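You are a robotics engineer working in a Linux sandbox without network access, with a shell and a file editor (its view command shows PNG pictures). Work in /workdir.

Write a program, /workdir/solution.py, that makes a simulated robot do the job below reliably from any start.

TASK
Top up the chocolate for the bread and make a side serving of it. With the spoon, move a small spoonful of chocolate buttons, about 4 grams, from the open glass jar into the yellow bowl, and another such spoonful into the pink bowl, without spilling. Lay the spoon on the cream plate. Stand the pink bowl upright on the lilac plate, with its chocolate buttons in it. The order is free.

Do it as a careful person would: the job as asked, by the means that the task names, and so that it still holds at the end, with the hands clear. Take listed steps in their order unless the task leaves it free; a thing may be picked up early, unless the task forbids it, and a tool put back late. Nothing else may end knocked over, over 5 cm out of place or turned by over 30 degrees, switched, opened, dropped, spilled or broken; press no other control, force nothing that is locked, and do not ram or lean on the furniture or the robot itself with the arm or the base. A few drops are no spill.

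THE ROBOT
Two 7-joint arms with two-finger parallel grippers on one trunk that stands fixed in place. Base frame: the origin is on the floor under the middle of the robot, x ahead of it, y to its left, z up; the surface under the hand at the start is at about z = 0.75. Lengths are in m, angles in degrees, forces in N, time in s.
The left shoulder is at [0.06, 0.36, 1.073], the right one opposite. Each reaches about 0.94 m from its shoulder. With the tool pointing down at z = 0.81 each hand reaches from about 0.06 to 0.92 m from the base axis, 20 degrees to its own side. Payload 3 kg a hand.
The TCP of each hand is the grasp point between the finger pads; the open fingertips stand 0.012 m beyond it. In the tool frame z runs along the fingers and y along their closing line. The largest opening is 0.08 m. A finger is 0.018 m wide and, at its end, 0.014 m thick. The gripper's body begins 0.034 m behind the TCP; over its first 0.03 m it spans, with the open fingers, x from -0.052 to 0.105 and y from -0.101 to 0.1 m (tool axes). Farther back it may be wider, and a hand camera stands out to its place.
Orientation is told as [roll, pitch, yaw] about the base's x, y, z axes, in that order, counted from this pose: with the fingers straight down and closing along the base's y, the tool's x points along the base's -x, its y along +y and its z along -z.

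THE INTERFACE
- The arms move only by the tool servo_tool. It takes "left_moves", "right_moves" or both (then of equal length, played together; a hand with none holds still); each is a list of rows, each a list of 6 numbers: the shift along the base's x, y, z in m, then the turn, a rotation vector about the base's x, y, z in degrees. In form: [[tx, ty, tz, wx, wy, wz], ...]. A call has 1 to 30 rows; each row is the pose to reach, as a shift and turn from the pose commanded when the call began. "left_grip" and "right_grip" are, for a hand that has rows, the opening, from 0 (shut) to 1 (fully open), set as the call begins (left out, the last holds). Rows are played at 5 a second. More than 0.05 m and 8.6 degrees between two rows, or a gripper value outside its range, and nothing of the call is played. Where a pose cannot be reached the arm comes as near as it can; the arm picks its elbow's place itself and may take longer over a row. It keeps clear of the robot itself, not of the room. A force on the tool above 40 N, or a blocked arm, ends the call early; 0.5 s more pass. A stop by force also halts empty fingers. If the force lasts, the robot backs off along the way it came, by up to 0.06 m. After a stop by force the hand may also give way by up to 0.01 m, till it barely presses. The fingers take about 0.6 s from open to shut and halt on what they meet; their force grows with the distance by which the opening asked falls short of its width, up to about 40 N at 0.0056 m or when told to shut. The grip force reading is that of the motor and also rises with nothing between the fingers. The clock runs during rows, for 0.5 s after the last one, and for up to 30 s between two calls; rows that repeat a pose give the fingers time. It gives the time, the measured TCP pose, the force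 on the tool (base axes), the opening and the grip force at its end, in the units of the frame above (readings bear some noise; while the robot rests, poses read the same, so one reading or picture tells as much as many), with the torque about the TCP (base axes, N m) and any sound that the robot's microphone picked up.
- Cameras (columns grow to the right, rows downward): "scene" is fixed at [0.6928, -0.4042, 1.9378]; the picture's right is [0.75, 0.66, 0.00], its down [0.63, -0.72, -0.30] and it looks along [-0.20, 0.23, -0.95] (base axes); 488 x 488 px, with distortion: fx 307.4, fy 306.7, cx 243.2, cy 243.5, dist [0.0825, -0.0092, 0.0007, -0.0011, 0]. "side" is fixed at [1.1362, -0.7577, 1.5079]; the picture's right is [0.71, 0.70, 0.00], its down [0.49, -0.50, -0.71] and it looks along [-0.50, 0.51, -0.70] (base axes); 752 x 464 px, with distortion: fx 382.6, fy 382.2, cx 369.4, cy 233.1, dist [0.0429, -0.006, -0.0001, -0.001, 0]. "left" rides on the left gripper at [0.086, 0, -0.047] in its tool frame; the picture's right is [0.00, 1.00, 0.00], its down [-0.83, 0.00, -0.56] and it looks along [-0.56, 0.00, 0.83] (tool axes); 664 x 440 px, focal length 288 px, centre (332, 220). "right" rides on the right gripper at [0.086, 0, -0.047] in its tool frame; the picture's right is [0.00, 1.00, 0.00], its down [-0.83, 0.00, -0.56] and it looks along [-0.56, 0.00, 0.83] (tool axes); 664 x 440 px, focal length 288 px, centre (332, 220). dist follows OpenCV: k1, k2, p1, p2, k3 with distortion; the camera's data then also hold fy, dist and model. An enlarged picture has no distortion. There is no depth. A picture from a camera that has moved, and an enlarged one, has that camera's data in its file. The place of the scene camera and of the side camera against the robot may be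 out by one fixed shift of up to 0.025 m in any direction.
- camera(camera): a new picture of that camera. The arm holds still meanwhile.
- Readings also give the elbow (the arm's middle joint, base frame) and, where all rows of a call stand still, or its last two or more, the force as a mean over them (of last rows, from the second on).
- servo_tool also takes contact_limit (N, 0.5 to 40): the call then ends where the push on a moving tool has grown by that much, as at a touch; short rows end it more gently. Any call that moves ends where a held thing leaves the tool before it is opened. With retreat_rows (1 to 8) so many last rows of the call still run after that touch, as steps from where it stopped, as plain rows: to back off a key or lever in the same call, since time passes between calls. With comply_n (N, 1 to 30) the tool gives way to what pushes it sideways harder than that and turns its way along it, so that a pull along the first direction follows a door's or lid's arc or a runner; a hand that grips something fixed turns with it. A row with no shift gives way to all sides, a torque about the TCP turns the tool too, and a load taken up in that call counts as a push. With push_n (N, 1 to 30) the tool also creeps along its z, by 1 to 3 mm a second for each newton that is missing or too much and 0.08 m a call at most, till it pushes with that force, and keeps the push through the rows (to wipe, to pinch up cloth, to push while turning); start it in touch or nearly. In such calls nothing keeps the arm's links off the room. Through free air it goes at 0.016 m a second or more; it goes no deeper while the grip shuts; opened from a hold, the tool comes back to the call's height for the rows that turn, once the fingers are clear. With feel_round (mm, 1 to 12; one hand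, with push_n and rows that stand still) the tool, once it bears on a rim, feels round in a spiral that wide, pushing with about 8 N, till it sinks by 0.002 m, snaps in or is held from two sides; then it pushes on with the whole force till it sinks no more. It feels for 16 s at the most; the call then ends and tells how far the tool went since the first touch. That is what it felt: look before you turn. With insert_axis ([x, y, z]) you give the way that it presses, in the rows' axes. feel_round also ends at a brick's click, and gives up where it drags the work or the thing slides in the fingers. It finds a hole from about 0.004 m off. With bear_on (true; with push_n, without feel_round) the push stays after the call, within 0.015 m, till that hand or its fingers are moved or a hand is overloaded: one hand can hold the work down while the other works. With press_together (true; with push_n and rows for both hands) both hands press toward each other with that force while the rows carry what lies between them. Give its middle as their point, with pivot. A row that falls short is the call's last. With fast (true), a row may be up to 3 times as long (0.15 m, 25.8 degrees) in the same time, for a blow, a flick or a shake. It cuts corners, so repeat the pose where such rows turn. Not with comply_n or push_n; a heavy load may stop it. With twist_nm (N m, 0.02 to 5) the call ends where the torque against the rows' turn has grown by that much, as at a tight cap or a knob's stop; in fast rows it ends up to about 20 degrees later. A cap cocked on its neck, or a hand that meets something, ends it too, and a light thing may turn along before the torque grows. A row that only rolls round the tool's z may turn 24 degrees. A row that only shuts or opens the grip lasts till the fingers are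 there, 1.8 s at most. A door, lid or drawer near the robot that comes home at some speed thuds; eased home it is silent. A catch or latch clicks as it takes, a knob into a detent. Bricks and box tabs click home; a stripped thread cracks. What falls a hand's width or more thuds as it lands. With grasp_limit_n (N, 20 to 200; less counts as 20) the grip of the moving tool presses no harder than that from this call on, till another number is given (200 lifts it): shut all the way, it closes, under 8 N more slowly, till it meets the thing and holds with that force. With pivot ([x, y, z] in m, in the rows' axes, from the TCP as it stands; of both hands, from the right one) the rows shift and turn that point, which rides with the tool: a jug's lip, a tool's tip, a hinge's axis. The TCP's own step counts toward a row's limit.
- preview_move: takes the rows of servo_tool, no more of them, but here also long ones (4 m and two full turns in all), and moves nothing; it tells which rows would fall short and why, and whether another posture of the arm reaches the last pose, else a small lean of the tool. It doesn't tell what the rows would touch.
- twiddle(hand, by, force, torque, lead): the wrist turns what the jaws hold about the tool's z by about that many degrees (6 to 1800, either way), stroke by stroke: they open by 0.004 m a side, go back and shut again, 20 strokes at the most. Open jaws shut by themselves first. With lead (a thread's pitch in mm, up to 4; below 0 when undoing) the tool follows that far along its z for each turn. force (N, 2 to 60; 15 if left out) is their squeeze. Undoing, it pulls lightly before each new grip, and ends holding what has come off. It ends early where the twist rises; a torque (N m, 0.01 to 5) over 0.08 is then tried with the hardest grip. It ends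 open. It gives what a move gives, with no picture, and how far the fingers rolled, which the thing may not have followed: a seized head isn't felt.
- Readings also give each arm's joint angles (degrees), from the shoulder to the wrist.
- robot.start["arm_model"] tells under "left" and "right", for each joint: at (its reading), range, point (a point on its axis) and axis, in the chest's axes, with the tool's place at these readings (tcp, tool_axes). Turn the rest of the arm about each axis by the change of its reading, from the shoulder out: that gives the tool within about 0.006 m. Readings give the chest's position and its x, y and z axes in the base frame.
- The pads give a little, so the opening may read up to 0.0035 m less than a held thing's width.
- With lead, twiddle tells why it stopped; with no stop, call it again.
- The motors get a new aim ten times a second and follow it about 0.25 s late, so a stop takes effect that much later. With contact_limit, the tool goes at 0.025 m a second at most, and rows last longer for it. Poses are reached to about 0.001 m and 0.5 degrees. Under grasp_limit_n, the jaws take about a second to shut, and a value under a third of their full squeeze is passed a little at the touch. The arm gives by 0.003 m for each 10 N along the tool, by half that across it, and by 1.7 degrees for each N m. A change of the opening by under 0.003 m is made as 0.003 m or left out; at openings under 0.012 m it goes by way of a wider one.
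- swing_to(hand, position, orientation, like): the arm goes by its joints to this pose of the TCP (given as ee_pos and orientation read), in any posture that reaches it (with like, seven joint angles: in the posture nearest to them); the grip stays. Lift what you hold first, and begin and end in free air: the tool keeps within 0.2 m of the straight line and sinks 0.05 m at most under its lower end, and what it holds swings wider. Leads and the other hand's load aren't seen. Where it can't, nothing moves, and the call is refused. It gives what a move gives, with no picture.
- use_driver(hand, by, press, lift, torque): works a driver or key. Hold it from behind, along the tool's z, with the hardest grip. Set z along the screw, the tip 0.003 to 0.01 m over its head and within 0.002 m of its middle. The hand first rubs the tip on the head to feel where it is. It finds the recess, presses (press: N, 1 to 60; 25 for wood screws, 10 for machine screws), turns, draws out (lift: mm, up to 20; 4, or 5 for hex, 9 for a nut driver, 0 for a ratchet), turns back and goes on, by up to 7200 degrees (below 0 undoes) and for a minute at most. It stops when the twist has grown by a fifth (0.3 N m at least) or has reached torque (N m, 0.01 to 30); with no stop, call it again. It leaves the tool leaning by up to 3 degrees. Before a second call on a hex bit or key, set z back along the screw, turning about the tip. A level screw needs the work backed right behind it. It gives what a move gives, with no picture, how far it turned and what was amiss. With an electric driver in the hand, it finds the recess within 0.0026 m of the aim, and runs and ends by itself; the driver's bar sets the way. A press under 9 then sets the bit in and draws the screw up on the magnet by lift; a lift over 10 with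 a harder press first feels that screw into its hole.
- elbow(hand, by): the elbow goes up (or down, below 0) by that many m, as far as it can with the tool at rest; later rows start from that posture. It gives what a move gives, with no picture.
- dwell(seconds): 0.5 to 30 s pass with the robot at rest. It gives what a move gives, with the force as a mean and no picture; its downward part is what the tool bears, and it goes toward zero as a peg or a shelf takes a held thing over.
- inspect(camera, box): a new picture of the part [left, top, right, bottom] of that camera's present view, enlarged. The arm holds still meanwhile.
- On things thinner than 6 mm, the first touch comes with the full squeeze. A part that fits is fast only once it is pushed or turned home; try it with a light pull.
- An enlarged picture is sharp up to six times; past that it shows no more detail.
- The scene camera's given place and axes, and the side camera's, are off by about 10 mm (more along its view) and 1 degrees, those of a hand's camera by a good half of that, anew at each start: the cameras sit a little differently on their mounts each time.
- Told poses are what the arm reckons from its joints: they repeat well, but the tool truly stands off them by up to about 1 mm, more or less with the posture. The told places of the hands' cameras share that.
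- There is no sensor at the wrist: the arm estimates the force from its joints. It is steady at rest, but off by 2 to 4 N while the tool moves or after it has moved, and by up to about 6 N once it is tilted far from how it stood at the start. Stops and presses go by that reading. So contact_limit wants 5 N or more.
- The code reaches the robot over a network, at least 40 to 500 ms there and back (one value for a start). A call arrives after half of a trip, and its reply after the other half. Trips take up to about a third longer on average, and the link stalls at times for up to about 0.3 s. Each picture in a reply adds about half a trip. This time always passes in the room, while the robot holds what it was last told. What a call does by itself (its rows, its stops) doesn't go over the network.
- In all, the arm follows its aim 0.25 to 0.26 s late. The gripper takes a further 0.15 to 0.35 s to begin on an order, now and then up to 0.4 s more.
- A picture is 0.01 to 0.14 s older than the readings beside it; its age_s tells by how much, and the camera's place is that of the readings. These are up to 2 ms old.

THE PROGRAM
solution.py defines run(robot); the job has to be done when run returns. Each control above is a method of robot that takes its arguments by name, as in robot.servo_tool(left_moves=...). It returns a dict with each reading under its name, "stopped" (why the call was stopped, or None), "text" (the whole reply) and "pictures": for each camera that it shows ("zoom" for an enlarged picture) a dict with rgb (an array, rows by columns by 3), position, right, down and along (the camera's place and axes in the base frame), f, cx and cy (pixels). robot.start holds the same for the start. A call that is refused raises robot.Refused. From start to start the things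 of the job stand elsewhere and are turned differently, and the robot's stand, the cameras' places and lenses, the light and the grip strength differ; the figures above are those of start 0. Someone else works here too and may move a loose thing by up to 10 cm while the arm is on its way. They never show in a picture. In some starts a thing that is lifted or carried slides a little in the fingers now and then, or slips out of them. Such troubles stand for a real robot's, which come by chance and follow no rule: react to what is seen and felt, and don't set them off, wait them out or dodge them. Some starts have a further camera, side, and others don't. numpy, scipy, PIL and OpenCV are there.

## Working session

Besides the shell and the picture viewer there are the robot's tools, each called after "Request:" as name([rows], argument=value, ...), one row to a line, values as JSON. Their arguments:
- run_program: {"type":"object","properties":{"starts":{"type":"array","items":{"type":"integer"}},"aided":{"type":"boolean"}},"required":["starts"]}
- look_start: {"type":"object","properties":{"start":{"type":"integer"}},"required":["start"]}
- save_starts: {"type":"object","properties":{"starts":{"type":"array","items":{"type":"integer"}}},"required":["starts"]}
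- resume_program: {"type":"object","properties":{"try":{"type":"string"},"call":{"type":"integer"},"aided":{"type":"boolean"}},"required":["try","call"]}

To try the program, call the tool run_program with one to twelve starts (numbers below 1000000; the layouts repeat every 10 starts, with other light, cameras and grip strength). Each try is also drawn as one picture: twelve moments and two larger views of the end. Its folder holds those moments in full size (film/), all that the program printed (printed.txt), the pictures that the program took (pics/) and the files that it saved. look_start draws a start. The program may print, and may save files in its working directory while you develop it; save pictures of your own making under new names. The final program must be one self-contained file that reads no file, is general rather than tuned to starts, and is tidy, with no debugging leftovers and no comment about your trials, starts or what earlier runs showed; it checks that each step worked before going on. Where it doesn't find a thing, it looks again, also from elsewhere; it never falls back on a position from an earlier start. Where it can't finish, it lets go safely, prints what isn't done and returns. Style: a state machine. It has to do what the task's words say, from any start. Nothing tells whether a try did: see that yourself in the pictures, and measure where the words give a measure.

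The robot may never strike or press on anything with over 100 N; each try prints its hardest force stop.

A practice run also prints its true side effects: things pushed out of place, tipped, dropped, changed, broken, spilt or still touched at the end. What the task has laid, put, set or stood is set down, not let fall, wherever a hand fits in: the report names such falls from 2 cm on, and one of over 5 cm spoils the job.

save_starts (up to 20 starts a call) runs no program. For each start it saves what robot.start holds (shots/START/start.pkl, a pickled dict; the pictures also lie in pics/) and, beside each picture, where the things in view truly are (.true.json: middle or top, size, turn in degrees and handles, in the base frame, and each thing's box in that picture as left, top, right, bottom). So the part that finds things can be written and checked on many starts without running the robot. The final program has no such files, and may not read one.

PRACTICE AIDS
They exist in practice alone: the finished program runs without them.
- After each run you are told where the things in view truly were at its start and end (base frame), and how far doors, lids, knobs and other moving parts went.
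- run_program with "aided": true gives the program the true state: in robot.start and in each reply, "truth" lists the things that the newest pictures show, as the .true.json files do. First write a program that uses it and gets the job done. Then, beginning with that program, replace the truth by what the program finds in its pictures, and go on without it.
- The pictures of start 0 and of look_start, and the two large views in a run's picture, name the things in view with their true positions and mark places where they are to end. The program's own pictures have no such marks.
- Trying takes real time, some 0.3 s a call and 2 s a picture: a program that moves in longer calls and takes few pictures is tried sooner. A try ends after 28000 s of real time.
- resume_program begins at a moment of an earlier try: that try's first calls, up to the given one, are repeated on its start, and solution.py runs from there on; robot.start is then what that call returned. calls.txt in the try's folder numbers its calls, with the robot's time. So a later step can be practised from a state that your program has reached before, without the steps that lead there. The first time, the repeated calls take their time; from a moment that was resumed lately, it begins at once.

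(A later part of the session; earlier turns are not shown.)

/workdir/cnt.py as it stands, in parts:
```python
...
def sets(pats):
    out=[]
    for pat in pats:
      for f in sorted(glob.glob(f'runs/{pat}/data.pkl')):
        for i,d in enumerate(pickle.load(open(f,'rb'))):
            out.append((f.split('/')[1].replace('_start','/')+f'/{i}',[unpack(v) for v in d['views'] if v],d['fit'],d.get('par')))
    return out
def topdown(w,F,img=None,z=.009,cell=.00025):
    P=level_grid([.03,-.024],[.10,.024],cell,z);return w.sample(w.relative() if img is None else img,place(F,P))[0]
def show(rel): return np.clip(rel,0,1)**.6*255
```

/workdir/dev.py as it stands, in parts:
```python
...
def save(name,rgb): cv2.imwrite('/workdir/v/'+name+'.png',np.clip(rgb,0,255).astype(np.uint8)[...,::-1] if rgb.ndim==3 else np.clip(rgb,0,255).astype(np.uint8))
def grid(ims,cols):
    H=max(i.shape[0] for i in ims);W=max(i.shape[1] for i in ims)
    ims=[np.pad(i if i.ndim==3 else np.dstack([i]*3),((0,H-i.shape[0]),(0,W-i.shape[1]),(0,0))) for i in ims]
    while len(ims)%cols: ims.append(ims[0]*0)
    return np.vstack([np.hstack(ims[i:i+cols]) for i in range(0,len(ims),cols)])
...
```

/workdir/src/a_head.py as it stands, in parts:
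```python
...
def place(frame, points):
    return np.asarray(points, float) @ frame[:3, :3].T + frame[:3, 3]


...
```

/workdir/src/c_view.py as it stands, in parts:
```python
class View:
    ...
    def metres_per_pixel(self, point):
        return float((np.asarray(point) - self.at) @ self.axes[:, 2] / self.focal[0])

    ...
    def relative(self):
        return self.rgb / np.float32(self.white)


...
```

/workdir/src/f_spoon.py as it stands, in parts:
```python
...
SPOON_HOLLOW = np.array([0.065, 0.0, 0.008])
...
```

```bash
cd /workdir && cat src/i_find.py src/k_spoonwork.py
```

```text
OVERVIEWS = [("left", 0.55, 0.24), ("right", 0.62, -0.28), ("right", 0.80, -0.35), ("left", 0.72, 0.35),
             ("left", 0.50, 0.00), ("right", 0.42, -0.25), ("left", 0.40, 0.40), ("right", 0.72, -0.02)]
SPOON_ON_TABLE = (0.005, 0.005, 0.0005, 1.0, 0.5, 3.0)


class Finder:
    """Finds and measures things with the hands' cameras, and notes them in the room."""

    def __init__(self, rig):
        self.rig, self.room = rig, rig.room
        self.spoon = None
        self.ruled_out = {name: [] for name in KINDS}
        self.wide_views = []

    def go_and_see(self, arm, target, distance, dips=(85, 72, 60), turns=(0, -40, 40)):
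        """Bring the camera over a point; tells whether it got there."""
        azimuth = bearing(target - arm.chain.shoulder)
        return arm.aim(target, [(distance, azimuth + by, dip) for dip in dips for by in turns])

    def overviews(self, near=None):
        """Wide views of the table, one after another, beginning near a place."""
        stands = OVERVIEWS if near is None else sorted(OVERVIEWS, key=lambda stand: span(stand[1:], near))
        for side, x, y in stands:
            arm = getattr(self.rig, side)
            if not arm.laden and arm.aim(np.array([x, y, self.room.table]), [(0.52, 0, 80), (0.52, 0, 65), (0.45, 0, 55)]):
                self.wide_views.append(arm.look())
                yield self.wide_views[-1]

    def search(self, names, near=None):
        """Look over the table till each of the things is seen, and note their rough places."""
        best = {name: (0.0, None) for name in names}
        for view in self.overviews(near):
            for name in names:
                if name == "spoon":
                    found, score = spot_spoon(view, self.room.table)
                else:
                    found, score = spot_round(view, name, self.room.table, avoid=self.ruled_out[name])
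                if found is not None:
                    pixel = view.project(found[:3, 3] if name == "spoon" else found)
                    score -= 0.25 * np.abs((pixel - view.middle) / view.middle).max() ** 2
                    best[name] = max(best[name], (score, found), key=lambda entry: entry[0])
            if min(score for score, _ in best.values()) > 0.7:
                break
        for name, (score, found) in best.items():
            if score < 0.35:
                raise Trouble(f"the {name} is not to be seen")
            if name == "spoon":
                self.spoon = found
            else:
                self.room.things[name] = found

    def measure(self, arm, name):
        """The rim of a round thing from where the camera is now, or None; its place is noted."""
        view, near = arm.look(), self.room.things[name]
        rough, score = spot_round(view, name, near[2], near - 0.06, near + 0.06, self.ruled_out[name])
        if score < 0.35:
            return None
        rims = [trace_rim(view, name, rough, 0.016)]
        if rims[0].support < 0.6 and span(near, rough) < 0.03:
            rims.append(trace_rim(view, name, near, 0.006))
        rim = max(rims, key=lambda rim: rim.support)
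        if rim.support < 0.3 or abs(rim.radius - KINDS[name].radius) > 0.003:
            return None
        self.room.things[name] = rim.centre
        return rim

    def locate(self, arm, name):
        """Measure a round thing from above; where it isn't found, search for it and try again."""
        for attempt in range(6):
            near = self.room.things[name]
            turns = np.array([0, -40, 40]) + 50 * (attempt % 2)
            if not self.go_and_see(arm, near + UP * KINDS[name].height, 0.24 + 0.06 * (attempt % 2), turns=turns):
                raise Trouble(f"the {arm.side} camera can't get near the {name}")
            if self.measure(arm, name):
                if span(near, self.room.things[name]) < 0.05:
                    return self.room.things[name]
            elif attempt % 2:
                self.ruled_out[name] = self.ruled_out[name][-1:] + [near] if attempt < 3 else []
                self.search([name], near)
        raise Trouble(f"the {name} can't be measured")

    def calibrate(self, arm, name):
        """Work out how the camera sits on the hand, from views of one rim from several sides."""
        for _ in range(3):
            near, rims = self.room.things[name], []
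            azimuth, used = bearing(near - arm.chain.shoulder), []
            for distance, aside, dip in ((0.16, 0.0, 88), (0.16, 0.07, 88), (0.2, -0.1, 88), (0.16, -0.07, 88), (0.19, 0.05, 62)):
                turns = sorted(range(-180, 180, 20), key=lambda by: -min([abs(wrap(by - old)) for old in used] + [100]) + abs(by) / 10)
                if not arm.go(camera_pose(near + UP * KINDS[name].height + flat(azimuth + by + 90) * aside, distance, azimuth + by, dip) for by in turns):
                    continue
                used.append(bearing(arm.pose[:3, 1]) - 90 - azimuth)
                view = arm.look()
                rough, score = spot_round(view, name, near[2], near - 0.03, near + 0.03)
                rim = trace_rim(view, name, rough, 0.016, 0.004)
                if score > 0.35 and rim.support > 0.3:
                    rims.append(rim)
                    near = rim.centre if len(rims) == 1 else near
            if len(rims) >= 3:
                mount, centre, misfit = fit_mount(rims, name, near)
                if misfit < 0.0012:
                    arm.mount, self.room.things[name] = mount, np.r_[centre[:2], self.room.table]
                    return
            self.ruled_out[name] = [] if rims else [near]
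            self.search([name], near)
        raise Trouble(f"the {arm.side} camera can't be set up")

    def measure_spoon(self, arm):
        """The lying spoon's pose from where the camera is now, or None; it is noted."""
        near = self.spoon[:3, 3]
        rough, score = spot_spoon(arm.look(), self.room.table, near - 0.05, near + 0.05)
        starts = [self.spoon] + [rough] * (score > 0.5)
        view = arm.look(starts[-1][:3, 3], 0.11)
        spoon, score = max((fit_spoon([view], start, SPOON_ON_TABLE) for start in starts), key=lambda fit: fit[1])
        if score < 0.14:
            return None
        self.spoon = pose(np.r_[spoon[:2, 3], self.room.table], turn("z", bearing(spoon[:3, 0])))
        return self.spoon

    def locate_spoon(self):
        """Measure the lying spoon from above; where it isn't found, search for it and try again."""
        for attempt in range(4):
            near = self.spoon[:3, 3]
            arms = sorted((self.rig.left, self.rig.right), key=lambda arm: span(arm.chain.shoulder, near))
            if any(self.go_and_see(arm, near, 0.27 + 0.05 * (attempt % 2)) and self.measure_spoon(arm) is not None
                   for arm in arms):
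                return self.spoon
            self.search(["spoon"], near)
        raise Trouble("the spoon can't be measured")


FINGER_END = 0.012
SCOOPING_GRASP = pose([-0.035, 0.0, FINGER_END + 0.0008], TOOL_DOWN)
MOVING_GRASPS = [pose([along, 0.0, height], turn("z", flip) @ TOOL_DOWN)
                 for along, height in ((-0.035, FINGER_END + 0.0008), (0.012, 0.022)) for flip in (0, 180)]
SPOON_POINTS = OUTLINE[::6] - [0, 0, 0.004]
SHOW_AT = np.array([0.53, 0.07, 0.17])
SHOW_HEADING = -75.0


def spoon_at(tip, heading, pitch):
    """The spoon's pose with its tip at a point, pointing along a heading and pitch degrees down."""
    axes = turn("z", heading) @ turn("y", pitch)
    return pose(tip - axes @ SPOON_TIP, axes)


def least_pitch(forward, height, margin):
    """The least pitch at which the spoon, its tip that far past the jar's axis and that high, clears the rim."""
    rim = np.array([JAR_WALL / 2 - KINDS["jar"].radius, KINDS["jar"].height])
    along = np.linspace(SPOON_SHAPE[0, 0], SPOON_HOLLOW[0], 80)
    under = np.c_[along, 0 * along, np.interp(along, SPOON_SHAPE[:, 0], SPOON_SHAPE[:, 3])] - SPOON_TIP
    for pitch in np.arange(0.0, 90.0, 0.5):
        points = (under @ turn("y", pitch).T)[:, ::2] + [forward, height]
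        if np.linalg.norm(np.maximum(points - rim, 0), axis=1).min() > margin:
            return pitch
    return 90.0


# A stroke is a list of steps: how far the tip is past a vessel's axis, how high it is, and the spoon's pitch.
OVER_VESSEL = (0.13, 0.20, 0.0)
INTO_JAR = [(0.025, 0.15, 0.0), (0.02, 0.135, 4.0), (0.015, 0.115, 15.0), (0.01, 0.09, 35.0), (0.005, 0.07, 52.0),
            (-0.005, 0.055, 74.0)]
OUT_OF_JAR = [(0.035, 0.13, 5.0), (0.03, 0.14, -5.0), (0.03, 0.16, -18.0), (0.03, 0.16, -18.0), (0.03, 0.16, 0.0)]
INTO_BOWL = [(0.025, 0.15, 0.0), (0.02, 0.075, 0.0), (0.015, 0.05, 12.0), (0.005, 0.028, 26.0)]


def digging_stroke(depth, reach):
    """Down behind the heap, forward to the far wall, and up along that."""
    stroke = [(-0.005, height, 74.0) for height in np.linspace(0.045, depth, 7)]
    stroke += [(forward, height, least_pitch(forward, height, 0.004) + 4)
               for forward, height in zip(np.linspace(-0.003, reach, 12), np.linspace(depth, depth + 0.002, 12))]
    return stroke + [(reach, height, least_pitch(reach, height, 0.012))
                     for height in np.linspace(depth + 0.005, 0.125, 18)]


def tipping_stroke(pitch):
    """Tip the spoon out low in a bowl, and bring it up again."""
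    return [(0.0, 0.027, 45.0), (0.0, 0.027, pitch), (0.0, 0.027, pitch), (0.0, 0.04, pitch), (0.0, 0.09, 45.0),
            (0.02, 0.15, 0.0)]


class Spoon:
    """Handles the spoon; hold is its pose in the frame of the tool that has it."""

    def __init__(self, rig, finder):
        self.rig, self.room, self.finder = rig, rig.room, finder
        self.arm, self.hold = None, None

    @property
    def pose(self):
        return self.arm.pose @ self.hold

    def tool(self, spoon):
        return spoon @ np.linalg.inv(self.hold)

    def note_hold(self, arm, hold):
        if self.arm:
            self.arm.load, self.arm.laden = np.zeros((0, 3)), False
        self.arm, self.hold = arm, hold
        if arm:
            arm.load = place(hold, SPOON_POINTS)

    def check_grip(self):
        if not 0.002 < self.arm.gap < 0.016:
            raise Trouble("the spoon is not in the fingers")

    def grasp_posture(self, arm, goal):
        """The posture at a pose near the table that can be reached from straight above, or None."""
        joints = arm.posture(goal, 0.001, whole=False)
        if joints is None or arm.ease(joints, between(goal, shifted(goal, 0.17 * UP)), 0.0) < JOINT_ROOM:
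            return None
        return joints

    def pick(self, arm, grasp):
        """Take the spoon from where it lies; tells whether it was still there."""
        goal = self.finder.spoon @ grasp
        over = shifted(goal, 0.07 * UP)
        arm.travel(arm.route(over, arm.chain.follow(self.grasp_posture(arm, goal), between(goal, over))[-1]))
        if self.finder.measure_spoon(arm) is None or not np.all(np.less(apart(goal, self.finder.spoon @ grasp), (0.01, 6))):
            return False
        spoon = self.finder.spoon
        goal = spoon @ grasp
        arm.move(shifted(goal, 0.03 * UP), opening=0.035)
        arm.move(shifted(goal, 0.004 * UP), 0.008, contact_limit=8)
        if goal[2, 3] - self.room.table < FINGER_END + 0.002:
            arm.send(between(arm.pose, shifted(goal, -0.008 * UP), 0.0005), contact_limit=6)
            spoon = shifted(spoon, UP * (arm.pose[2, 3] - FINGER_END - spoon[2, 3]))
            goal = spoon @ grasp
            arm.send([shifted(goal, 0.002 * UP)])
        arm.send([goal])
        arm.grip(0.0)
        arm.grip(0.0)
        spoon_in_tool = np.linalg.inv(arm.pose) @ spoon
        spoon_in_tool[1, 3] = 0.0
        self.note_hold(arm, spoon_in_tool)
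        self.check_grip()
        arm.move(shifted(arm.pose, 0.03 * UP), 0.006)
        arm.move(arm.raised(arm.pose, 0.15), 0.02)
        self.check_grip()
        return True

    def lay(self, goal):
        """Bring the tool down to a pose at which the spoon rests, let go and lift the hand."""
        arm, over = self.arm, shifted(goal, 0.09 * UP)
        arm.travel(arm.route(over, arm.chain.follow(self.grasp_posture(arm, goal), between(goal, over))[-1]))
        self.check_grip()
        arm.move(shifted(goal, 0.004 * UP), 0.006, contact_limit=10)
        arm.send(between(arm.pose, goal, 0.0007), contact_limit=6)
        arm.grip(0.03)
        self.note_hold(None, None)
        arm.move(over, 0.015)
        arm.grip(0.08)

    def poses(self, stroke, centre, heading):
        """The tool's poses for a stroke at a vessel."""
        return [self.tool(spoon_at(centre + flat(heading) * forward + UP * height, heading, pitch))
                for forward, height, pitch in stroke]

    def carry(self, goal):
        """Bring the tool to a pose without tipping the spoon on the way."""
        if self.arm.laden:
            self.arm.move(goal, 0.02, 5.0)
        else:
            self.arm.travel(self.arm.route(goal, self.arm.posture(goal)))
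        self.check_grip()

    def ease(self, way):
        """The least room in the joints on a way that begins where carry would bring the tool."""
        arm = self.arm
        joints, start = (arm.joints, arm.pose) if arm.laden else (arm.posture(way[0]), way[0])
        return -1.0 if joints is None else arm.ease(joints, through([start] + way, 0.04, 12.0), 0.001)

    def approach(self, name, stroke):
        """Bring the spoon over a vessel, measure that, and give a heading along which the stroke can be made."""
        for _ in range(5):
            centre = self.room.things[name]
            headings = sorted(range(-180, 180, 15), key=lambda heading: abs(wrap(heading - SHOW_HEADING)))
            eases = [self.ease(self.poses([OVER_VESSEL] + stroke, centre, heading)) for heading in headings]
            heading = headings[np.argmax(np.minimum(eases, 20))]
            if max(eases) < JOINT_ROOM:
                raise Trouble(f"the spoon can't get into the {name}")
            self.carry(self.poses([OVER_VESSEL], centre, heading)[0])
            if not self.finder.measure(self.arm, name):
                self.finder.search([name], centre)
            elif span(centre, self.room.things[name]) < 0.015:
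                return heading
        raise Trouble(f"the {name} can't be measured")

    def scoop(self, depth, reach):
        """Tip what is on the spoon back into the jar and take a new spoonful."""
        digging = digging_stroke(depth, reach)
        heading = self.approach("jar", INTO_JAR + digging[::5] + OUT_OF_JAR)
        jar = self.room.things["jar"]
        self.arm.laden = True
        self.arm.play(through([self.arm.pose] + self.poses(INTO_JAR, jar, heading), 0.02, 5.0))
        self.arm.play(self.poses(digging, jar, heading))
        self.arm.play(through([self.arm.pose] + self.poses(OUT_OF_JAR, jar, heading), 0.015, 4.0))
        self.check_grip()

    def pour(self, name, pitch=65.0):
        """Tip the spoonful into a bowl."""
        heading = self.approach(name, INTO_BOWL + tipping_stroke(pitch))
        bowl = self.room.things[name]
        self.arm.play(through([self.arm.pose] + self.poses(INTO_BOWL, bowl, heading), 0.02, 4.0))
        self.arm.play(through([self.arm.pose] + self.poses(tipping_stroke(pitch), bowl, heading), 0.02, 4.0))
        self.check_grip()

    def show(self):
        """Hold the spoon level between the arms."""
        self.carry(self.tool(spoon_at(SHOW_AT + UP * self.room.table + 0.03 * flat(SHOW_HEADING), SHOW_HEADING, 0.0)))

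    def view(self, side, dip):
        """A close view of the spoon by the other hand, from side degrees off its tip; or None."""
        eye, hollow = self.arm.other, place(self.pose, SPOON_HOLLOW)
        heading = bearing(self.pose[:3, 0]) + 180 + side
        sights = [(distance, heading + by, dip - lower) for lower, by in ((0, 0), (5, 0), (5, -0.25 * side), (10, 0))
                  for distance in (0.28, 0.34)]
        return eye.look(place(self.pose, [0.045, 0, 0.01]), 0.05) if eye.aim(hollow, sights, beside=True) else None
```

```bash
cd /workdir && cat src/e_round.py src/f_spoon.py && cat dev.py fake.py cnt.py t3.py exp/common.py exp/e6.py
```

```text
# A round thing: the radius and height of its rim, the radius and height of its coloured part, the
# slope of the view up to which the rim is its outline, and the mix of colours that sets it off.
Kind = namedtuple("Kind", "radius height patch patch_height slope mix")
KINDS = {
    "jar": Kind(0.0460, 0.1090, 0.034, 0.025, 9.0, (0.33, 0.33, 0.33)),
    "yellow bowl": Kind(0.0603, 0.0480, 0.056, 0.040, 0.35, (1.0, 0.0, -1.0)),
    "pink bowl": Kind(0.0603, 0.0480, 0.056, 0.040, 0.35, (1.0, -1.0, 0.0)),
    "cream plate": Kind(0.0744, 0.0175, 0.070, 0.015, 1.0, (0.0, 1.2, -1.0)),
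    "lilac plate": Kind(0.0744, 0.0175, 0.070, 0.015, 1.0, (0.0, -1.0, 1.0)),
}
JAR_WALL = 0.003
WORK_LOW, WORK_HIGH = np.array([0.14, -0.70]), np.array([1.14, 0.74])
Rim = namedtuple("Rim", "centre radius support pixels view")


def colour_mask(view, name):
    bright, red, blue = view.tints()
    if name == "yellow bowl":
        return (red > 0.24) & (blue < -0.75)
    if name == "cream plate":
        return (blue < -0.07) & (blue > -0.27) & (red > -0.02) & (red < 0.14) & (bright > -0.22)
    if name == "lilac plate":
        return (blue > 0.12) & (red > 0.0) & (red < 0.22) & (bright > -0.7)
    pink = (red > 0.28) & (blue > -0.16) & (bright > -1.1)
    if name == "pink bowl":
        return pink
    return (red > 0.05) & (blue > -0.38) & (blue < 0.03) & (bright < -0.75) & ~pink


def spot_round(view, name, table, low=WORK_LOW, high=WORK_HIGH, avoid=()):
    """The likeliest rough place of a round thing by its colour, away from places to avoid, and a score up to 1."""
    kind, cell = KINDS[name], 0.004
    points = level_grid(np.asarray(low)[:2] - 0.1, np.asarray(high)[:2] + 0.1, cell, table + kind.patch_height)
    share, seen = view.sample(colour_mask(view, name).astype(np.float32), points)
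    seen = seen.astype(np.float32)
    inner = disc(kind.patch / cell).astype(np.float32)
    outer = disc(kind.radius / cell + 7).astype(np.float32)
    outer -= np.pad(disc(kind.radius / cell + 2), 5)

    def mean(values, kernel):
        return cv2.filter2D(values, -1, kernel / kernel.sum(), borderType=cv2.BORDER_CONSTANT)

    score = mean(share * seen, inner) / (0.25 + 0.75 * mean(seen, inner)) - mean(share * seen, outer)
    for centre in avoid:
        score[np.linalg.norm(points[..., :2] - centre[:2], axis=2) < 0.06] = 0.0
    best = np.unravel_index(np.argmax(score), score.shape)
    return np.r_[points[best][:2], table], float(score[best])


def fit_circle(points, centre, radius):
    def misfit(guess):
        return np.r_[np.linalg.norm(points - guess[:2], axis=1) - guess[2], 0.3 * (guess[2] - radius)]

    fit = least_squares(misfit, np.r_[centre, radius], loss="cauchy", f_scale=4e-4, x_scale=1e-3)
    return fit.x[:2], fit.x[2], np.abs(fit.fun[:-1])


def trace_rim(view, name, near, reach=0.012, spread=0.0):
    """The rim of a round thing that stands within reach of near; spread is the doubt about its size."""
    kind = KINDS[name]
    z = near[2] + kind.height
    fine = max(0.0005, 0.8 * view.metres_per_pixel(np.r_[near[:2], z]))
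    cell, half = 0.0004, kind.radius + reach + spread + 0.008
    points = level_grid(near[:2] - half, near[:2] + half, cell, z)
    image = view.relative() @ np.float32(kind.mix)
    image = cv2.GaussianBlur(image, (0, 0), max(0.5, 0.5 * cell / view.metres_per_pixel(points[0, 0])))
    patch, seen = view.sample(image, points)
    seen = ndimage.minimum_filter(seen, 7)
    slopes = np.dstack([ndimage.gaussian_filter(patch, fine / cell, order=order) for order in ((1, 0), (0, 1))])
    slopes *= seen[..., None] * fine / cell
    slopes_soft = slopes / (np.linalg.norm(slopes, axis=2, keepdims=True) + (0.004 if name == "jar" else 0.01))
    angles = np.linspace(0, 2 * np.pi, 120, endpoint=False)
    outward = np.c_[np.cos(angles), np.sin(angles)]
    to_camera = view.at - np.r_[near[:2], z]
    outward = outward[(outward @ to_camera[:2] - kind.radius) / to_camera[2] < kind.slope]

    def edge(field, centres, radii, order):
        """How much of a rim's edge there is at the radii from the centres, in each direction."""
        def fall(offset):
            at = centres[..., None, :] + outward * (radii[..., None, None] + offset)
            at = np.moveaxis((at - points[0, 0, :2]) / cell, -1, 0)
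            return -sum(ndimage.map_coordinates(field[..., k], at, order=order) * outward[:, k] for k in (0, 1))
        if name == "jar":
            return np.sqrt(np.abs(fall(-JAR_WALL / 2) * fall(JAR_WALL / 2)))
        return fall(0.0)

    steps = np.arange(-reach, reach + 1e-6, 0.0008 if name == "jar" else 0.001)
    centres = near[:2] + np.dstack(np.meshgrid(steps, steps, indexing="ij")).reshape(-1, 2)
    radii = kind.radius + np.linspace(-spread, spread, 1 + 2 * int(np.ceil(spread / 0.0009)))
    scores = np.array([edge(slopes_soft, centres, np.array(radius), 0).mean(axis=1) for radius in radii])
    which, where = np.unravel_index(np.argmax(scores), scores.shape)
    centre, radius = centres[where], radii[which]
    for window in (0.0022, 0.0014):
        offsets = np.linspace(-window, window, 29)
        profile = edge(slopes, centre, radius + offsets, 1)
        peak = profile.argmax(axis=0)
        strong = (peak > 0) & (peak < len(offsets) - 1) & (profile.max(axis=0) > (0.002 if name == "jar" else 0.006))
        if strong.sum() < 15:
            return Rim(np.r_[centre, near[2]], radius, 0.0, None, view)
        found = centre + outward[strong] * (radius + offsets[peak[strong]])[:, None]
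        centre, radius, misfit = fit_circle(found, centre, radius)
    good = misfit < max(0.0005 if name == "jar" else 0.0009, 0.6 * fine)
    pixels = view.project(np.c_[found[good], np.full(good.sum(), z)])
    return Rim(np.r_[centre, near[2]], radius, good.sum() / len(angles), pixels, view)


def fit_mount(rims, name, centre):
    """The camera's offset and the thing's place that fit rims seen from several poses, and the misfit."""
    kind = KINDS[name]

    def misfits(guess):
        parts = []
        for rim in rims:
            rim.view.mount(guess[:6])
            points = rim.view.at_height(rim.pixels, guess[8] + kind.height)
            parts.append((np.linalg.norm(points[:, :2] - guess[6:8], axis=1) - kind.radius) / np.sqrt(len(points)))
        return parts

    def cost(guess):
        doubts = np.r_[guess[:3] / 0.006, guess[3:6] / 0.012, (guess[8] - NOMINAL_TABLE) / 0.002]
        return np.concatenate([part / 0.0004 for part in misfits(guess)] + [doubts])

    guess = least_squares(cost, np.r_[np.zeros(6), centre], x_scale=1e-3).x
    return guess[:6], guess[6:], max(np.linalg.norm(part) for part in misfits(guess))


# The spoon as it lies on a table, x from its middle towards the tip: x, half width and height of its
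# edge, and the height of its underside, in mm.
SPOON_SHAPE = np.array([
    [-94.5, 0.0, 2.0, 1.0], [-93.0, 3.3, 1.9, 0.9], [-90.0, 5.2, 1.7, 0.6], [-85.0, 5.8, 1.4, 0.3],
    [-75.0, 5.7, 1.5, 0.3], [-65.0, 5.5, 2.3, 1.2], [-55.0, 5.2, 3.4, 2.3], [-45.0, 4.8, 5.0, 3.9],
    [-25.0, 4.0, 8.6, 7.5], [-5.0, 3.2, 12.6, 11.5], [15.0, 2.4, 16.3, 15.2], [25.0, 2.5, 17.0, 15.9],
    [32.0, 3.0, 16.2, 15.0], [35.5, 4.5, 15.3, 13.0], [38.5, 10.2, 14.6, 9.5], [44.5, 15.4, 13.8, 5.0],
    [52.0, 18.4, 13.0, 1.8], [61.0, 19.6, 12.3, 0.1], [70.0, 18.7, 11.9, 0.2], [78.5, 15.8, 11.7, 2.2],
    [86.0, 11.8, 11.7, 5.2], [92.0, 6.9, 11.9, 8.8], [94.3, 3.4, 12.0, 10.8], [94.6, 0.0, 12.0, 11.2]]) / 1000
SPOON_TIP = np.array([0.0946, 0.0, 0.012])
SPOON_HOLLOW = np.array([0.065, 0.0, 0.008])


def spoon_outline(count=140):
    """Points round the spoon's edge and the directions along it."""
    half = SPOON_SHAPE[:, :3]
    ring = np.r_[half, half[-2::-1] * [1, -1, 1]]
    run = np.r_[0, np.cumsum(np.linalg.norm(np.diff(ring, axis=0), axis=1))]

    def at(lengths):
        return np.column_stack([np.interp(lengths % run[-1], run, ring[:, k]) for k in range(3)])

    lengths = np.linspace(0, run[-1], count, endpoint=False)
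    along = at(lengths + 0.0015) - at(lengths - 0.0015)
    return at(lengths), along / np.linalg.norm(along, axis=1)[:, None]


OUTLINE, OUTLINE_ALONG = spoon_outline()
OUTLINE_OUT = np.cross(UP, OUTLINE_ALONG)


def edge_field(image, blur, faint):
    """The squared directions of an image's edges (xx, xy, yy), each edge counting up to 1."""
    image = cv2.GaussianBlur(image.astype(np.float32), (0, 0), blur)
    across, down = (cv2.Sobel(image, -1, *order, ksize=3) * blur / 8 for order in ((1, 0), (0, 1)))
    return np.dstack([across * across, across * down, down * down]) / (across ** 2 + down ** 2 + faint ** 2)[..., None]


def spot_spoon(view, table, low=WORK_LOW, high=WORK_HIGH):
    """The likeliest rough pose of the spoon, as a glinting grey shape on a plain ground, and a score up to 1."""
    cell = 0.002
    points = level_grid(np.asarray(low)[:2] - 0.12, np.asarray(high)[:2] + 0.12, cell, table + 0.010)
    tints, seen = view.sample(np.dstack(view.tints(0.6)), points)
    bright = tints[..., 0]
    ground = cv2.medianBlur(np.clip(bright * 60 + 180, 0, 255).astype(np.uint8), 41) / 60.0 - 3.0
    marked = np.clip((np.abs(bright - ground) - 0.2) / 0.25, 0, 1).astype(np.float32) * seen
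    marked = cv2.morphologyEx(marked, cv2.MORPH_CLOSE, disc(2))
    metal = marked * (np.abs(tints[..., 1]) < 0.3) * (np.abs(tints[..., 2]) < 0.35) * (ground > -0.8)
    stem = cv2.GaussianBlur(cv2.dilate(metal, disc(1)), (0, 0), 1.0)
    around = cv2.GaussianBlur(np.maximum(marked, 0.3 * ~seen).astype(np.float32), (0, 0), 1.0)
    filled = cv2.filter2D(metal, -1, disc(8) / np.float32(disc(8).sum()))
    starts = np.argwhere((filled > 0.3) & (filled > cv2.dilate(filled, disc(4)) - 0.12))
    starts = starts[np.argsort(-filled[tuple(starts.T)])[:3000]]
    handle = np.c_[np.linspace(-0.155, -0.035, 15), np.zeros(15), np.zeros(15)]
    ring = np.array([flat(angle) * [0.044, 0.033, 0] for angle in range(-140, 141, 20)])
    beside = np.r_[handle + [0, 0.018, 0], handle - [0, 0.018, 0], [[-0.175, 0, 0], [-0.185, 0, 0]] * 3]

    def read(image, offsets):
        at = starts[:, None] + np.round(offsets[:, :2] / cell).astype(int)
        return image[np.clip(at[..., 0], 0, image.shape[0] - 1), np.clip(at[..., 1], 0, image.shape[1] - 1)].mean(axis=1)

    best = 0.0, None
    for heading in range(0, 360, 3) if len(starts) else ():
        axes = turn("z", heading)
        score = np.minimum(filled[tuple(starts.T)] - read(around, ring @ axes.T), 0.7) / 0.7
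        score = np.maximum(score, 0) * (read(stem, handle @ axes.T) - read(around, beside @ axes.T))
        if score.max() > best[0]:
            hollow = np.r_[points[tuple(starts[score.argmax()])][:2], table]
            best = float(score.max()), pose(hollow - axes[:, 0] * SPOON_HOLLOW[0], axes)
    return best[1], best[0]


def fit_spoon(views, frame, spread, pivot=np.zeros(3), part=None):
    """The spoon's pose that best lays its outline on the edges in the views, and a score up to 1.

    spread is the doubt about the frame: three shifts in m and three turns in degrees about the pivot,
    all in the spoon's axes. part picks the points of the outline that count.
    """
    part = np.ones(len(OUTLINE), bool) if part is None else part
    spread, random = np.asarray(spread, float), np.random.default_rng(0)
    weight, fields = 1 + 3 * OUTLINE_OUT[part, 0] ** 2, []
    for view in views:
        scale = view.metres_per_pixel(place(frame, OUTLINE[part].mean(axis=0)))
        field = edge_field(view.tints(0.5)[0], max(0.6, 0.0002 / scale), 0.09) * view.clear[..., None]
        fields.append((view, scale, field))

    def frames(guesses):
        spins = Rotation.from_rotvec(guesses[:, 3:] * spread[3:], degrees=True).as_matrix()
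        shifts = guesses[:, :3] * spread[:3] + pivot - spins @ pivot
        return place(frame, shifts), frame[:3, :3] @ spins

    def scores(guesses, blurred, width):
        shifts, spins = frames(guesses)
        total, counted = 0.0, 0.0
        for view, field in blurred:
            def spots(points):
                return view.project(points[part] @ spins.transpose(0, 2, 1) + shifts[:, None]).astype(np.float32)

            def read(pixels):
                return cv2.remap(field, pixels[..., 0], pixels[..., 1], cv2.INTER_LINEAR)

            on = spots(OUTLINE)
            along = spots(OUTLINE + 0.001 * OUTLINE_ALONG) - on
            along /= np.linalg.norm(along, axis=-1, keepdims=True) + 1e-9
            edge, beside = read(on), read(spots(OUTLINE + (0.0016 + 2 * width) * OUTLINE_OUT))
            fit = ((edge[..., 2] - edge[..., 0]) * (along[..., 0] ** 2 - along[..., 1] ** 2)
                   - 4 * edge[..., 1] * along[..., 0] * along[..., 1])
            total = total + (fit - 0.7 * (beside[..., 0] + beside[..., 2])) @ weight
            counted += view.sample(view.clear, place(frame, OUTLINE[part])[None])[1][0] @ weight
        return total / max(counted, 0.5 * weight.sum())

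    middle, scatter = np.zeros(6), np.eye(6)
    for width, tries, rounds in ((0.002, 1500, 3), (0.0008, 500, 4), (0.0003, 300, 6)):
        blurred = [(view, cv2.GaussianBlur(field, (0, 0), max(0.4, width / scale))) for view, scale, field in fields]
        for _ in range(rounds):
            guesses = middle + random.standard_normal((tries, 6)) @ np.linalg.cholesky(scatter + 1e-5 * np.eye(6)).T
            merit = scores(guesses, blurred, width) - 0.002 * (guesses ** 2).sum(axis=1)
            elite = guesses[np.argsort(merit)[-30:]]
            middle, scatter = elite.mean(axis=0), 1.5 * np.cov(elite.T) + 0.1 * scatter
    shifts, spins = frames(middle[None])
    return pose(shifts[0], spins[0]), float(scores(middle[None], blurred, width)[0])
import glob,json,pickle,sys
src=''.join(open(f).read() for f in sorted(glob.glob('/workdir/src/[a-y]_*.py')))
exec(compile(src,'allsrc','exec'))
def loadpic(path):
    d=json.load(open(path+'.json'));d['rgb']=cv2.imread(path+'.png')[:,:,::-1];return d
def start(s): return pickle.load(open(f'/workdir/shots/{s}/start.pkl','rb'))
def truth(s):
    T={}
    for t in json.load(open(f'/workdir/shots/{s}/pics/000_scene.true.json'))['things']:
        n=t['name']
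        if n=='plate': n='lilac' if 'cream' in T else 'cream'
        n={'glass jar':'jar','yellow bowl':'yellow','pink bowl':'pink'}.get(n,n)
        if 'chip' not in n: T.setdefault(n,t)
    return T
def save(name,rgb): cv2.imwrite('/workdir/v/'+name+'.png',np.clip(rgb,0,255).astype(np.uint8)[...,::-1] if rgb.ndim==3 else np.clip(rgb,0,255).astype(np.uint8))
def grid(ims,cols):
    H=max(i.shape[0] for i in ims);W=max(i.shape[1] for i in ims)
    ims=[np.pad(i if i.ndim==3 else np.dstack([i]*3),((0,H-i.shape[0]),(0,W-i.shape[1]),(0,0))) for i in ims]
    while len(ims)%cols: ims.append(ims[0]*0)
    return np.vstack([np.hstack(ims[i:i+cols]) for i in range(0,len(ims),cols)])
np.set_printoptions(precision=4,suppress=True,linewidth=160)
NM={'jar':'jar','yellow':'yellow bowl','pink':'pink bowl','cream':'cream plate','lilac':'lilac plate'}
def handview(p,mount=None,white=None,gap=.08,pad=.006):
    w=View(p,mount,white);R=w.told_axes@CAMERA_AXES.T;T=pose(w.told_at-R@CAMERA_AT,R)
    for s in(1,-1):
        w.hide(place(T,box_corners([-.011-pad,s*(gap/2-pad),-.01],[.011+pad,s*(gap/2+.016+pad),.012+pad])))
        w.hide(place(T,box_corners([-.011-pad,s*(gap/2-pad),-.036],[.011+pad,s*(gap/2+.027+pad),-.005])))
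    return w
def draw_spoon(w,F,col=(0,255,0)):
    im=w.rgb.copy()
    for u in w.project(place(F,OUTLINE)): cv2.circle(im,tuple(np.round(u*16).astype(int)),12,col,-1,cv2.LINE_AA,4)
    return im
def unpack(d):
    v=View.__new__(View);v.__dict__.update(d);v.rgb=cv2.imdecode(d['rgb'],1);v.clear=cv2.imdecode(d['clear'],0);return v
# kinematic stand-in for planning tests
from dev import *
class Fake:
    class Refused(Exception): pass
    def __init__(s,n=0):
        s.start=start(n);s.ch={k:Chain(s.start['arm_model'][k],np.array(s.start['chest position'])) for k in('left','right')}
        s.q={k:np.array(s.start[k+'_joint angles'],float) for k in s.ch};s.gap={k:.08 for k in s.ch};s.start.update(s.read());s.n=0
    def read(s):
        o={'stopped':None}
        for k in s.ch:
            T=s.ch[k].forward(s.q[k])[0]
            o.update({k+'_ee_pos':T[:3,3],k+'_orientation':Rotation.from_matrix(T[:3,:3]@TOOL_DOWN).as_euler('xyz',degrees=True),k+'_joint angles':s.q[k],k+'_finger_gap':s.gap[k]})
        return o
    def servo_tool(s,**o):
        s.n+=1
        for k in s.ch:
            if k+'_moves' in o:
                T=s.ch[k].forward(s.q[k])[0]
                if k+'_grip' in o: s.gap[k]=max(.0095,o[k+'_grip']*.08)
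                for r in o[k+'_moves']:
                    q=s.ch[k].solve(pose(T[:3,3]+r[:3],Rotation.from_rotvec(r[3:],degrees=True).as_matrix()@T[:3,:3]),s.q[k])
                    if q is not None: s.q[k]=q
        return s.read()
    def swing_to(s,hand,position,orientation,like):
        s.n+=1;s.q[hand]=s.ch[hand].solve(pose(position,Rotation.from_euler('xyz',orientation,degrees=True).as_matrix()@TOOL_DOWN),like);return s.read()
def rig_for(n):
    rig=Rig(Fake(n));T=truth(n)
    for k,N in NM.items(): rig.room.things[N]=np.array([*T[k]['centre'][:2],.75])
    return rig,pose([*T['spoon']['centre'][:2],.75],turn('z',T['spoon']['yaw']))
from dev import *
def sets(pats):
    out=[]
    for pat in pats:
      for f in sorted(glob.glob(f'runs/{pat}/data.pkl')):
        for i,d in enumerate(pickle.load(open(f,'rb'))):
            out.append((f.split('/')[1].replace('_start','/')+f'/{i}',[unpack(v) for v in d['views'] if v],d['fit'],d.get('par')))
    return out
def topdown(w,F,img=None,z=.009,cell=.00025):
    P=level_grid([.03,-.024],[.10,.024],cell,z);return w.sample(w.relative() if img is None else img,place(F,P))[0]
def show(rel): return np.clip(rel,0,1)**.6*255
from cnt import *
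S=sets(['010*27']);ims=[]
def prob(w):
    rel=cv2.GaussianBlur(w.relative(),(0,0),1);sat=np.log((rel[...,0]+.02)/(rel[...,2]+.02))
    return (np.clip((sat-.2)/.15,0,1)*np.clip((1.05-sat)/.15,0,1)*(rel[...,0]>.15)).astype(np.float32)
for n,V,F,par in S[1:]:
    g=np.stack(np.meshgrid(np.arange(.036,.096,.0005),np.arange(-.02,.02,.0005),np.arange(0,.024,.0005),indexing='ij'),-1)
    P=place(F,g.reshape(g.shape[0],-1,3));sc=0
    for w in V:
        p=cv2.GaussianBlur(prob(w),(0,0),.0025/w.metres_per_pixel(place(F,SPOON_HOLLOW)));sc=sc+np.log(w.sample(p,P)[0]+.02)
    sc=np.exp(sc/len(V)).reshape(g.shape[:3]);C=[]
    while sc.max()>.3:
        k=np.unravel_index(sc.argmax(),sc.shape);C.append(np.r_[g[k],sc[k]]);sc[np.linalg.norm(g-g[k],axis=-1)<.0085]=0
    C=np.array(C);x,y=C[:,0],C[:,1]
    u,e,hw=(np.interp(x,SPOON_SHAPE[:,0],SPOON_SHAPE[:,k]) for k in(3,2,1))
    print(n,[tuple(np.round([c[0]*1e3,c[1]*1e3,c[2]*1e3,(c[2]-s)*1e3,c[3]],1).tolist()) for c,s in zip(C,u+(e-u)*(y/hw)**2)], np.sort(cdist(C[:,:3],C[:,:3]),axis=1)[:,1:2].ravel()*1000)
    ims+=[topdown(w,F,np.dstack([prob(w)]*3)*255,cell=.0004) for w in V[1:4]]
save('a',grid(ims,9))

import pickle
np.set_printoptions(precision=4,suppress=True,linewidth=160)
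NM={'jar':'jar','yellow':'yellow bowl','pink':'pink bowl','cream':'cream plate','lilac':'lilac plate'}
def things(tr):
    T={}
    for t in tr:
        n=t['name']
        if n=='plate': n='lilac' if 'cream' in T else 'cream'
        n={'glass jar':'jar','yellow bowl':'yellow','pink bowl':'pink'}.get(n,n)
        if 'chip' not in n: T.setdefault(n,t)
    return T
def pack(v):
    d=dict(v.__dict__);d['rgb']=cv2.imencode('.png',d['rgb'])[1];d['clear']=cv2.imencode('.png',d['clear'])[1];return d
LOG=open('log.txt','w')
def log(*a): print(*a,file=LOG,flush=True)
def guarded(f):
    def run(robot):
        import traceback
        try: f(robot)
        except Exception: log(traceback.format_exc());print('EXC')
    return run
def stroke_b(u0,u1,depth,extra):
    n=10
    st=[(u,h,least_pitch(u,h,.004)+extra) for u,h in zip(np.linspace(u0,u1,n),np.linspace(.042,depth,n))]
    hs=np.linspace(depth+.003,.125,20)
    up=[(u,h,least_pitch(u,h,np.interp(h,[.02,.05],[.005,.012]))+np.interp(h,[depth,.04],[extra,0])) for h in hs for u in [np.interp(h,[.028,.05],[u1,.040])]]
    return st,up
@guarded
def run(robot):
    rig=Rig(robot);L,R=rig.left,rig.right;T=things(robot.start['truth']);F=Finder(rig);room=rig.room;sp=Spoon(rig,F)
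    F.search(list(KINDS)+['spoon'])
    F.calibrate(L,'jar');F.calibrate(R,'pink bowl')
    data=[];rng=np.random.default_rng(int(T['spoon']['yaw'])+500)
    def inspect(par,tails):
        sp.show()
        views=[v for v in [sp.view(side,dip) for side,dip in((-65,62),(0,72),(65,62))] if v]
        fit,sc=fit_spoon(views,sp.pose,(.003,.001,.002,2,5,1),np.array([-.04,0,.005]),OUTLINE[:,0]>-.02)
        d=np.linalg.inv(sp.pose)@fit;lad=L.laden;before=sp.hold
        sp.note_hold(L,np.linalg.inv(L.pose)@fit);L.laden=lad
        tot=turn_between(np.eye(3),(SCOOPING_GRASP@sp.hold)[:3,:3])
        log(len(data),par,len(views),round(sc,2),'tip',((place(d,SPOON_TIP)-SPOON_TIP)*1000).round(1),'piv',turn_between(np.eye(3),d[:3,:3]).round(1),'tot',tot[1].round(1),L.gap,room.things['jar'][:2],rig.reading['clock'])
        data.append(dict(par=par,views=[pack(v) for v in views],fit=fit,tails=tails,before=before,hold=sp.hold))
        pickle.dump(data,open('data.pkl','wb'))
        return tot[1]
    def fetch():
        for i in range(4):
            F.locate_spoon()
            try:
                if sp.pick(L,SCOOPING_GRASP): return inspect(None,[])
            except Trouble as e:
                log('pick',e);sp.note_hold(None,None);L.grip(.08);L.move(L.raised(L.pose,.15))
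    fetch()
    def tail(): return (pack(L.look()),L.pose)
    for k in range(12):
        par=tuple(np.round([rng.uniform(-.005,.022),rng.uniform(.028,.039),rng.uniform(.011,.021),rng.choice([2,10])],4).tolist())
        st,up=stroke_b(*par);into=INTO_JAR[:-1]+[(par[0],.055,max(st[0][2],55))]
        hd=sp.approach('jar',into+(st+up)[::5]+OUT_OF_JAR);jar=room.things['jar'];L.laden=True;tails=[]
        L.play(through([L.pose]+sp.poses(into,jar,hd),.02,6));tails.append(tail())
        L.play(sp.poses(st,jar,hd));tails.append(tail())
        L.play(sp.poses(up,jar,hd)+through(sp.poses(up[-1:]+OUT_OF_JAR,jar,hd),.015,4));tails.append(tail())
        sp.check_grip()
        if inspect(par,tails)>25:
            hd=sp.approach('jar',INTO_JAR);L.play(through([L.pose]+sp.poses(INTO_JAR+INTO_JAR[::-1],room.things['jar'],hd),.02,6));L.laden=False
            sp.lay(shifted(F.spoon@SCOOPING_GRASP,UP*.001));fetch()
    hd=sp.approach('jar',INTO_JAR);L.play(through([L.pose]+sp.poses(INTO_JAR+INTO_JAR[::-1],room.things['jar'],hd),.02,6))
```

View /workdir/start0/pics/000_scene.png

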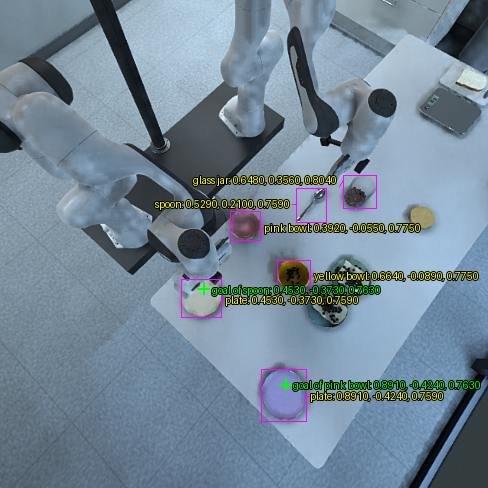

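```bash
cd /workdir && ls runs | tr '\n' ' ' && cat > t4.py <<'E'
from cnt import *
S=sets(['010*27'])
ims=[]
for n,V,F,par in S[1:5]:
    ims+=[cv2.resize(show(w.relative()),None,fx=.5,fy=.5,interpolation=cv2.INTER_AREA) for w in V]
save('a',grid(ims,5))
print([ (w.rgb.shape,w.metres_per_pixel(place(F,SPOON_HOLLOW))) for w in V])
E
python3 t4.py
```

```text
002_start0 003_start0 004_start7 005_start2 006_start2 007_start10 007_start11 007_start12 007_start13 007_start14 007_start15 007_start16 007_start17 007_start18 007_start19 008_start0 008_start1 008_start2 008_start3 008_start5 008_start9 009_start20 009_start27 010_start20 010_start27 011_start21 011_start24 011_start26 011_start28 012_start0 012_start21 012_start27 012_start31 012_start47 [((440, 664, 3), 0.00023496572371509925), ((440, 664, 3), 0.0002342566678096731), ((440, 664, 3), 0.00023348419802587207), ((440, 664, 3), 0.00023239366842665545), ((440, 664, 3), 0.00023272374647988702)]
```

View /workdir/v/a.png

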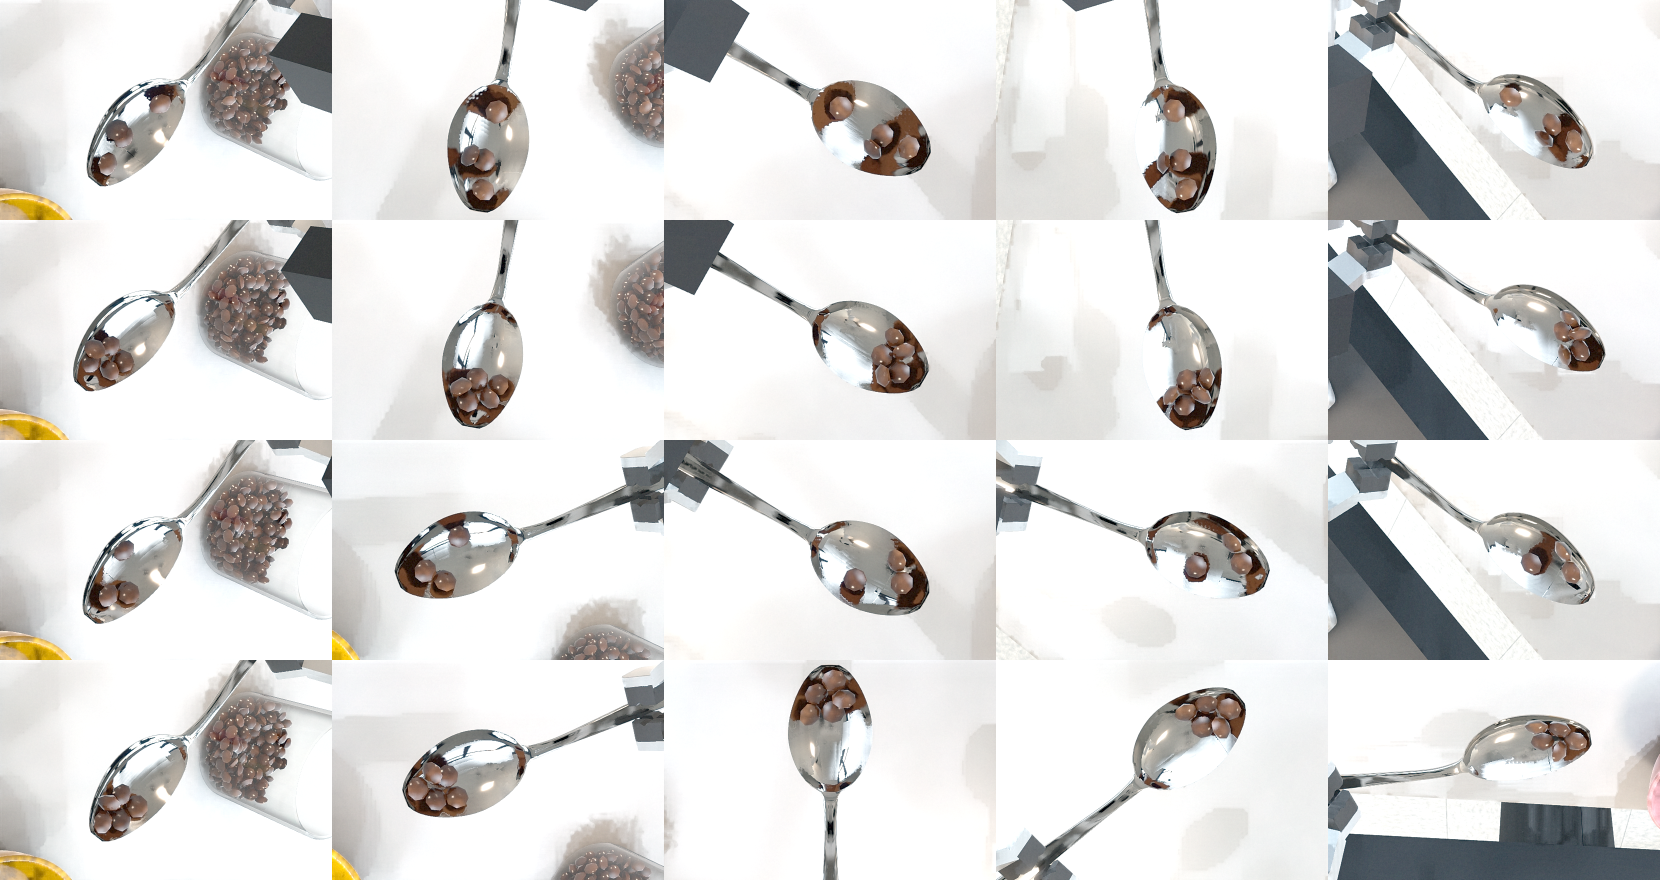

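```bash
cd /workdir && cat > t4.py <<'E'
from cnt import *
import sys
S=sets([sys.argv[1]])
ims=[]
for i,(n,V,F,par) in enumerate(S):
    row=[np.ascontiguousarray(show(topdown(w,F,cell=.00025))) for w in V]
    cv2.putText(row[0],str(i),(2,18),0,.7,(255,0,0),2)
    while len(row)<3: row.append(row[0]*0)
    ims+=row[:3]
    print(i,n,par)
save(sys.argv[2],grid(ims,9))
E
python3 t4.py '011*21' a; python3 t4.py '011*28' b
```

```text
0 011/21/0 None
1 011/21/1 (0.002, 0.0343, 0.0138, 2.0)
2 011/21/2 (0.004, 0.0334, 0.0124, 10.0)
3 011/21/3 (0.0052, 0.0311, 0.0208, 10.0)
4 011/21/4 (0.0217, 0.0312, 0.0185, 2.0)
5 011/21/5 (0.0204, 0.0349, 0.019, 10.0)
6 011/21/6 None
7 011/21/7 (-0.0031, 0.0382, 0.0168, 2.0)
8 011/21/8 (-0.0001, 0.035, 0.0154, 10.0)
9 011/21/9 (-0.0022, 0.0293, 0.0188, 10.0)
10 011/21/10 (0.0135, 0.0314, 0.0122, 10.0)
11 011/21/11 (0.0033, 0.0315, 0.0203, 2.0)
12 011/21/12 None
13 011/21/13 (0.008, 0.0358, 0.0206, 10.0)
14 011/21/14 (0.0059, 0.0379, 0.0141, 10.0)
0 011/28/0 None
1 011/28/1 (-0.003, 0.0341, 0.0126, 2.0)
2 011/28/2 (0.0106, 0.0314, 0.0153, 2.0)
```

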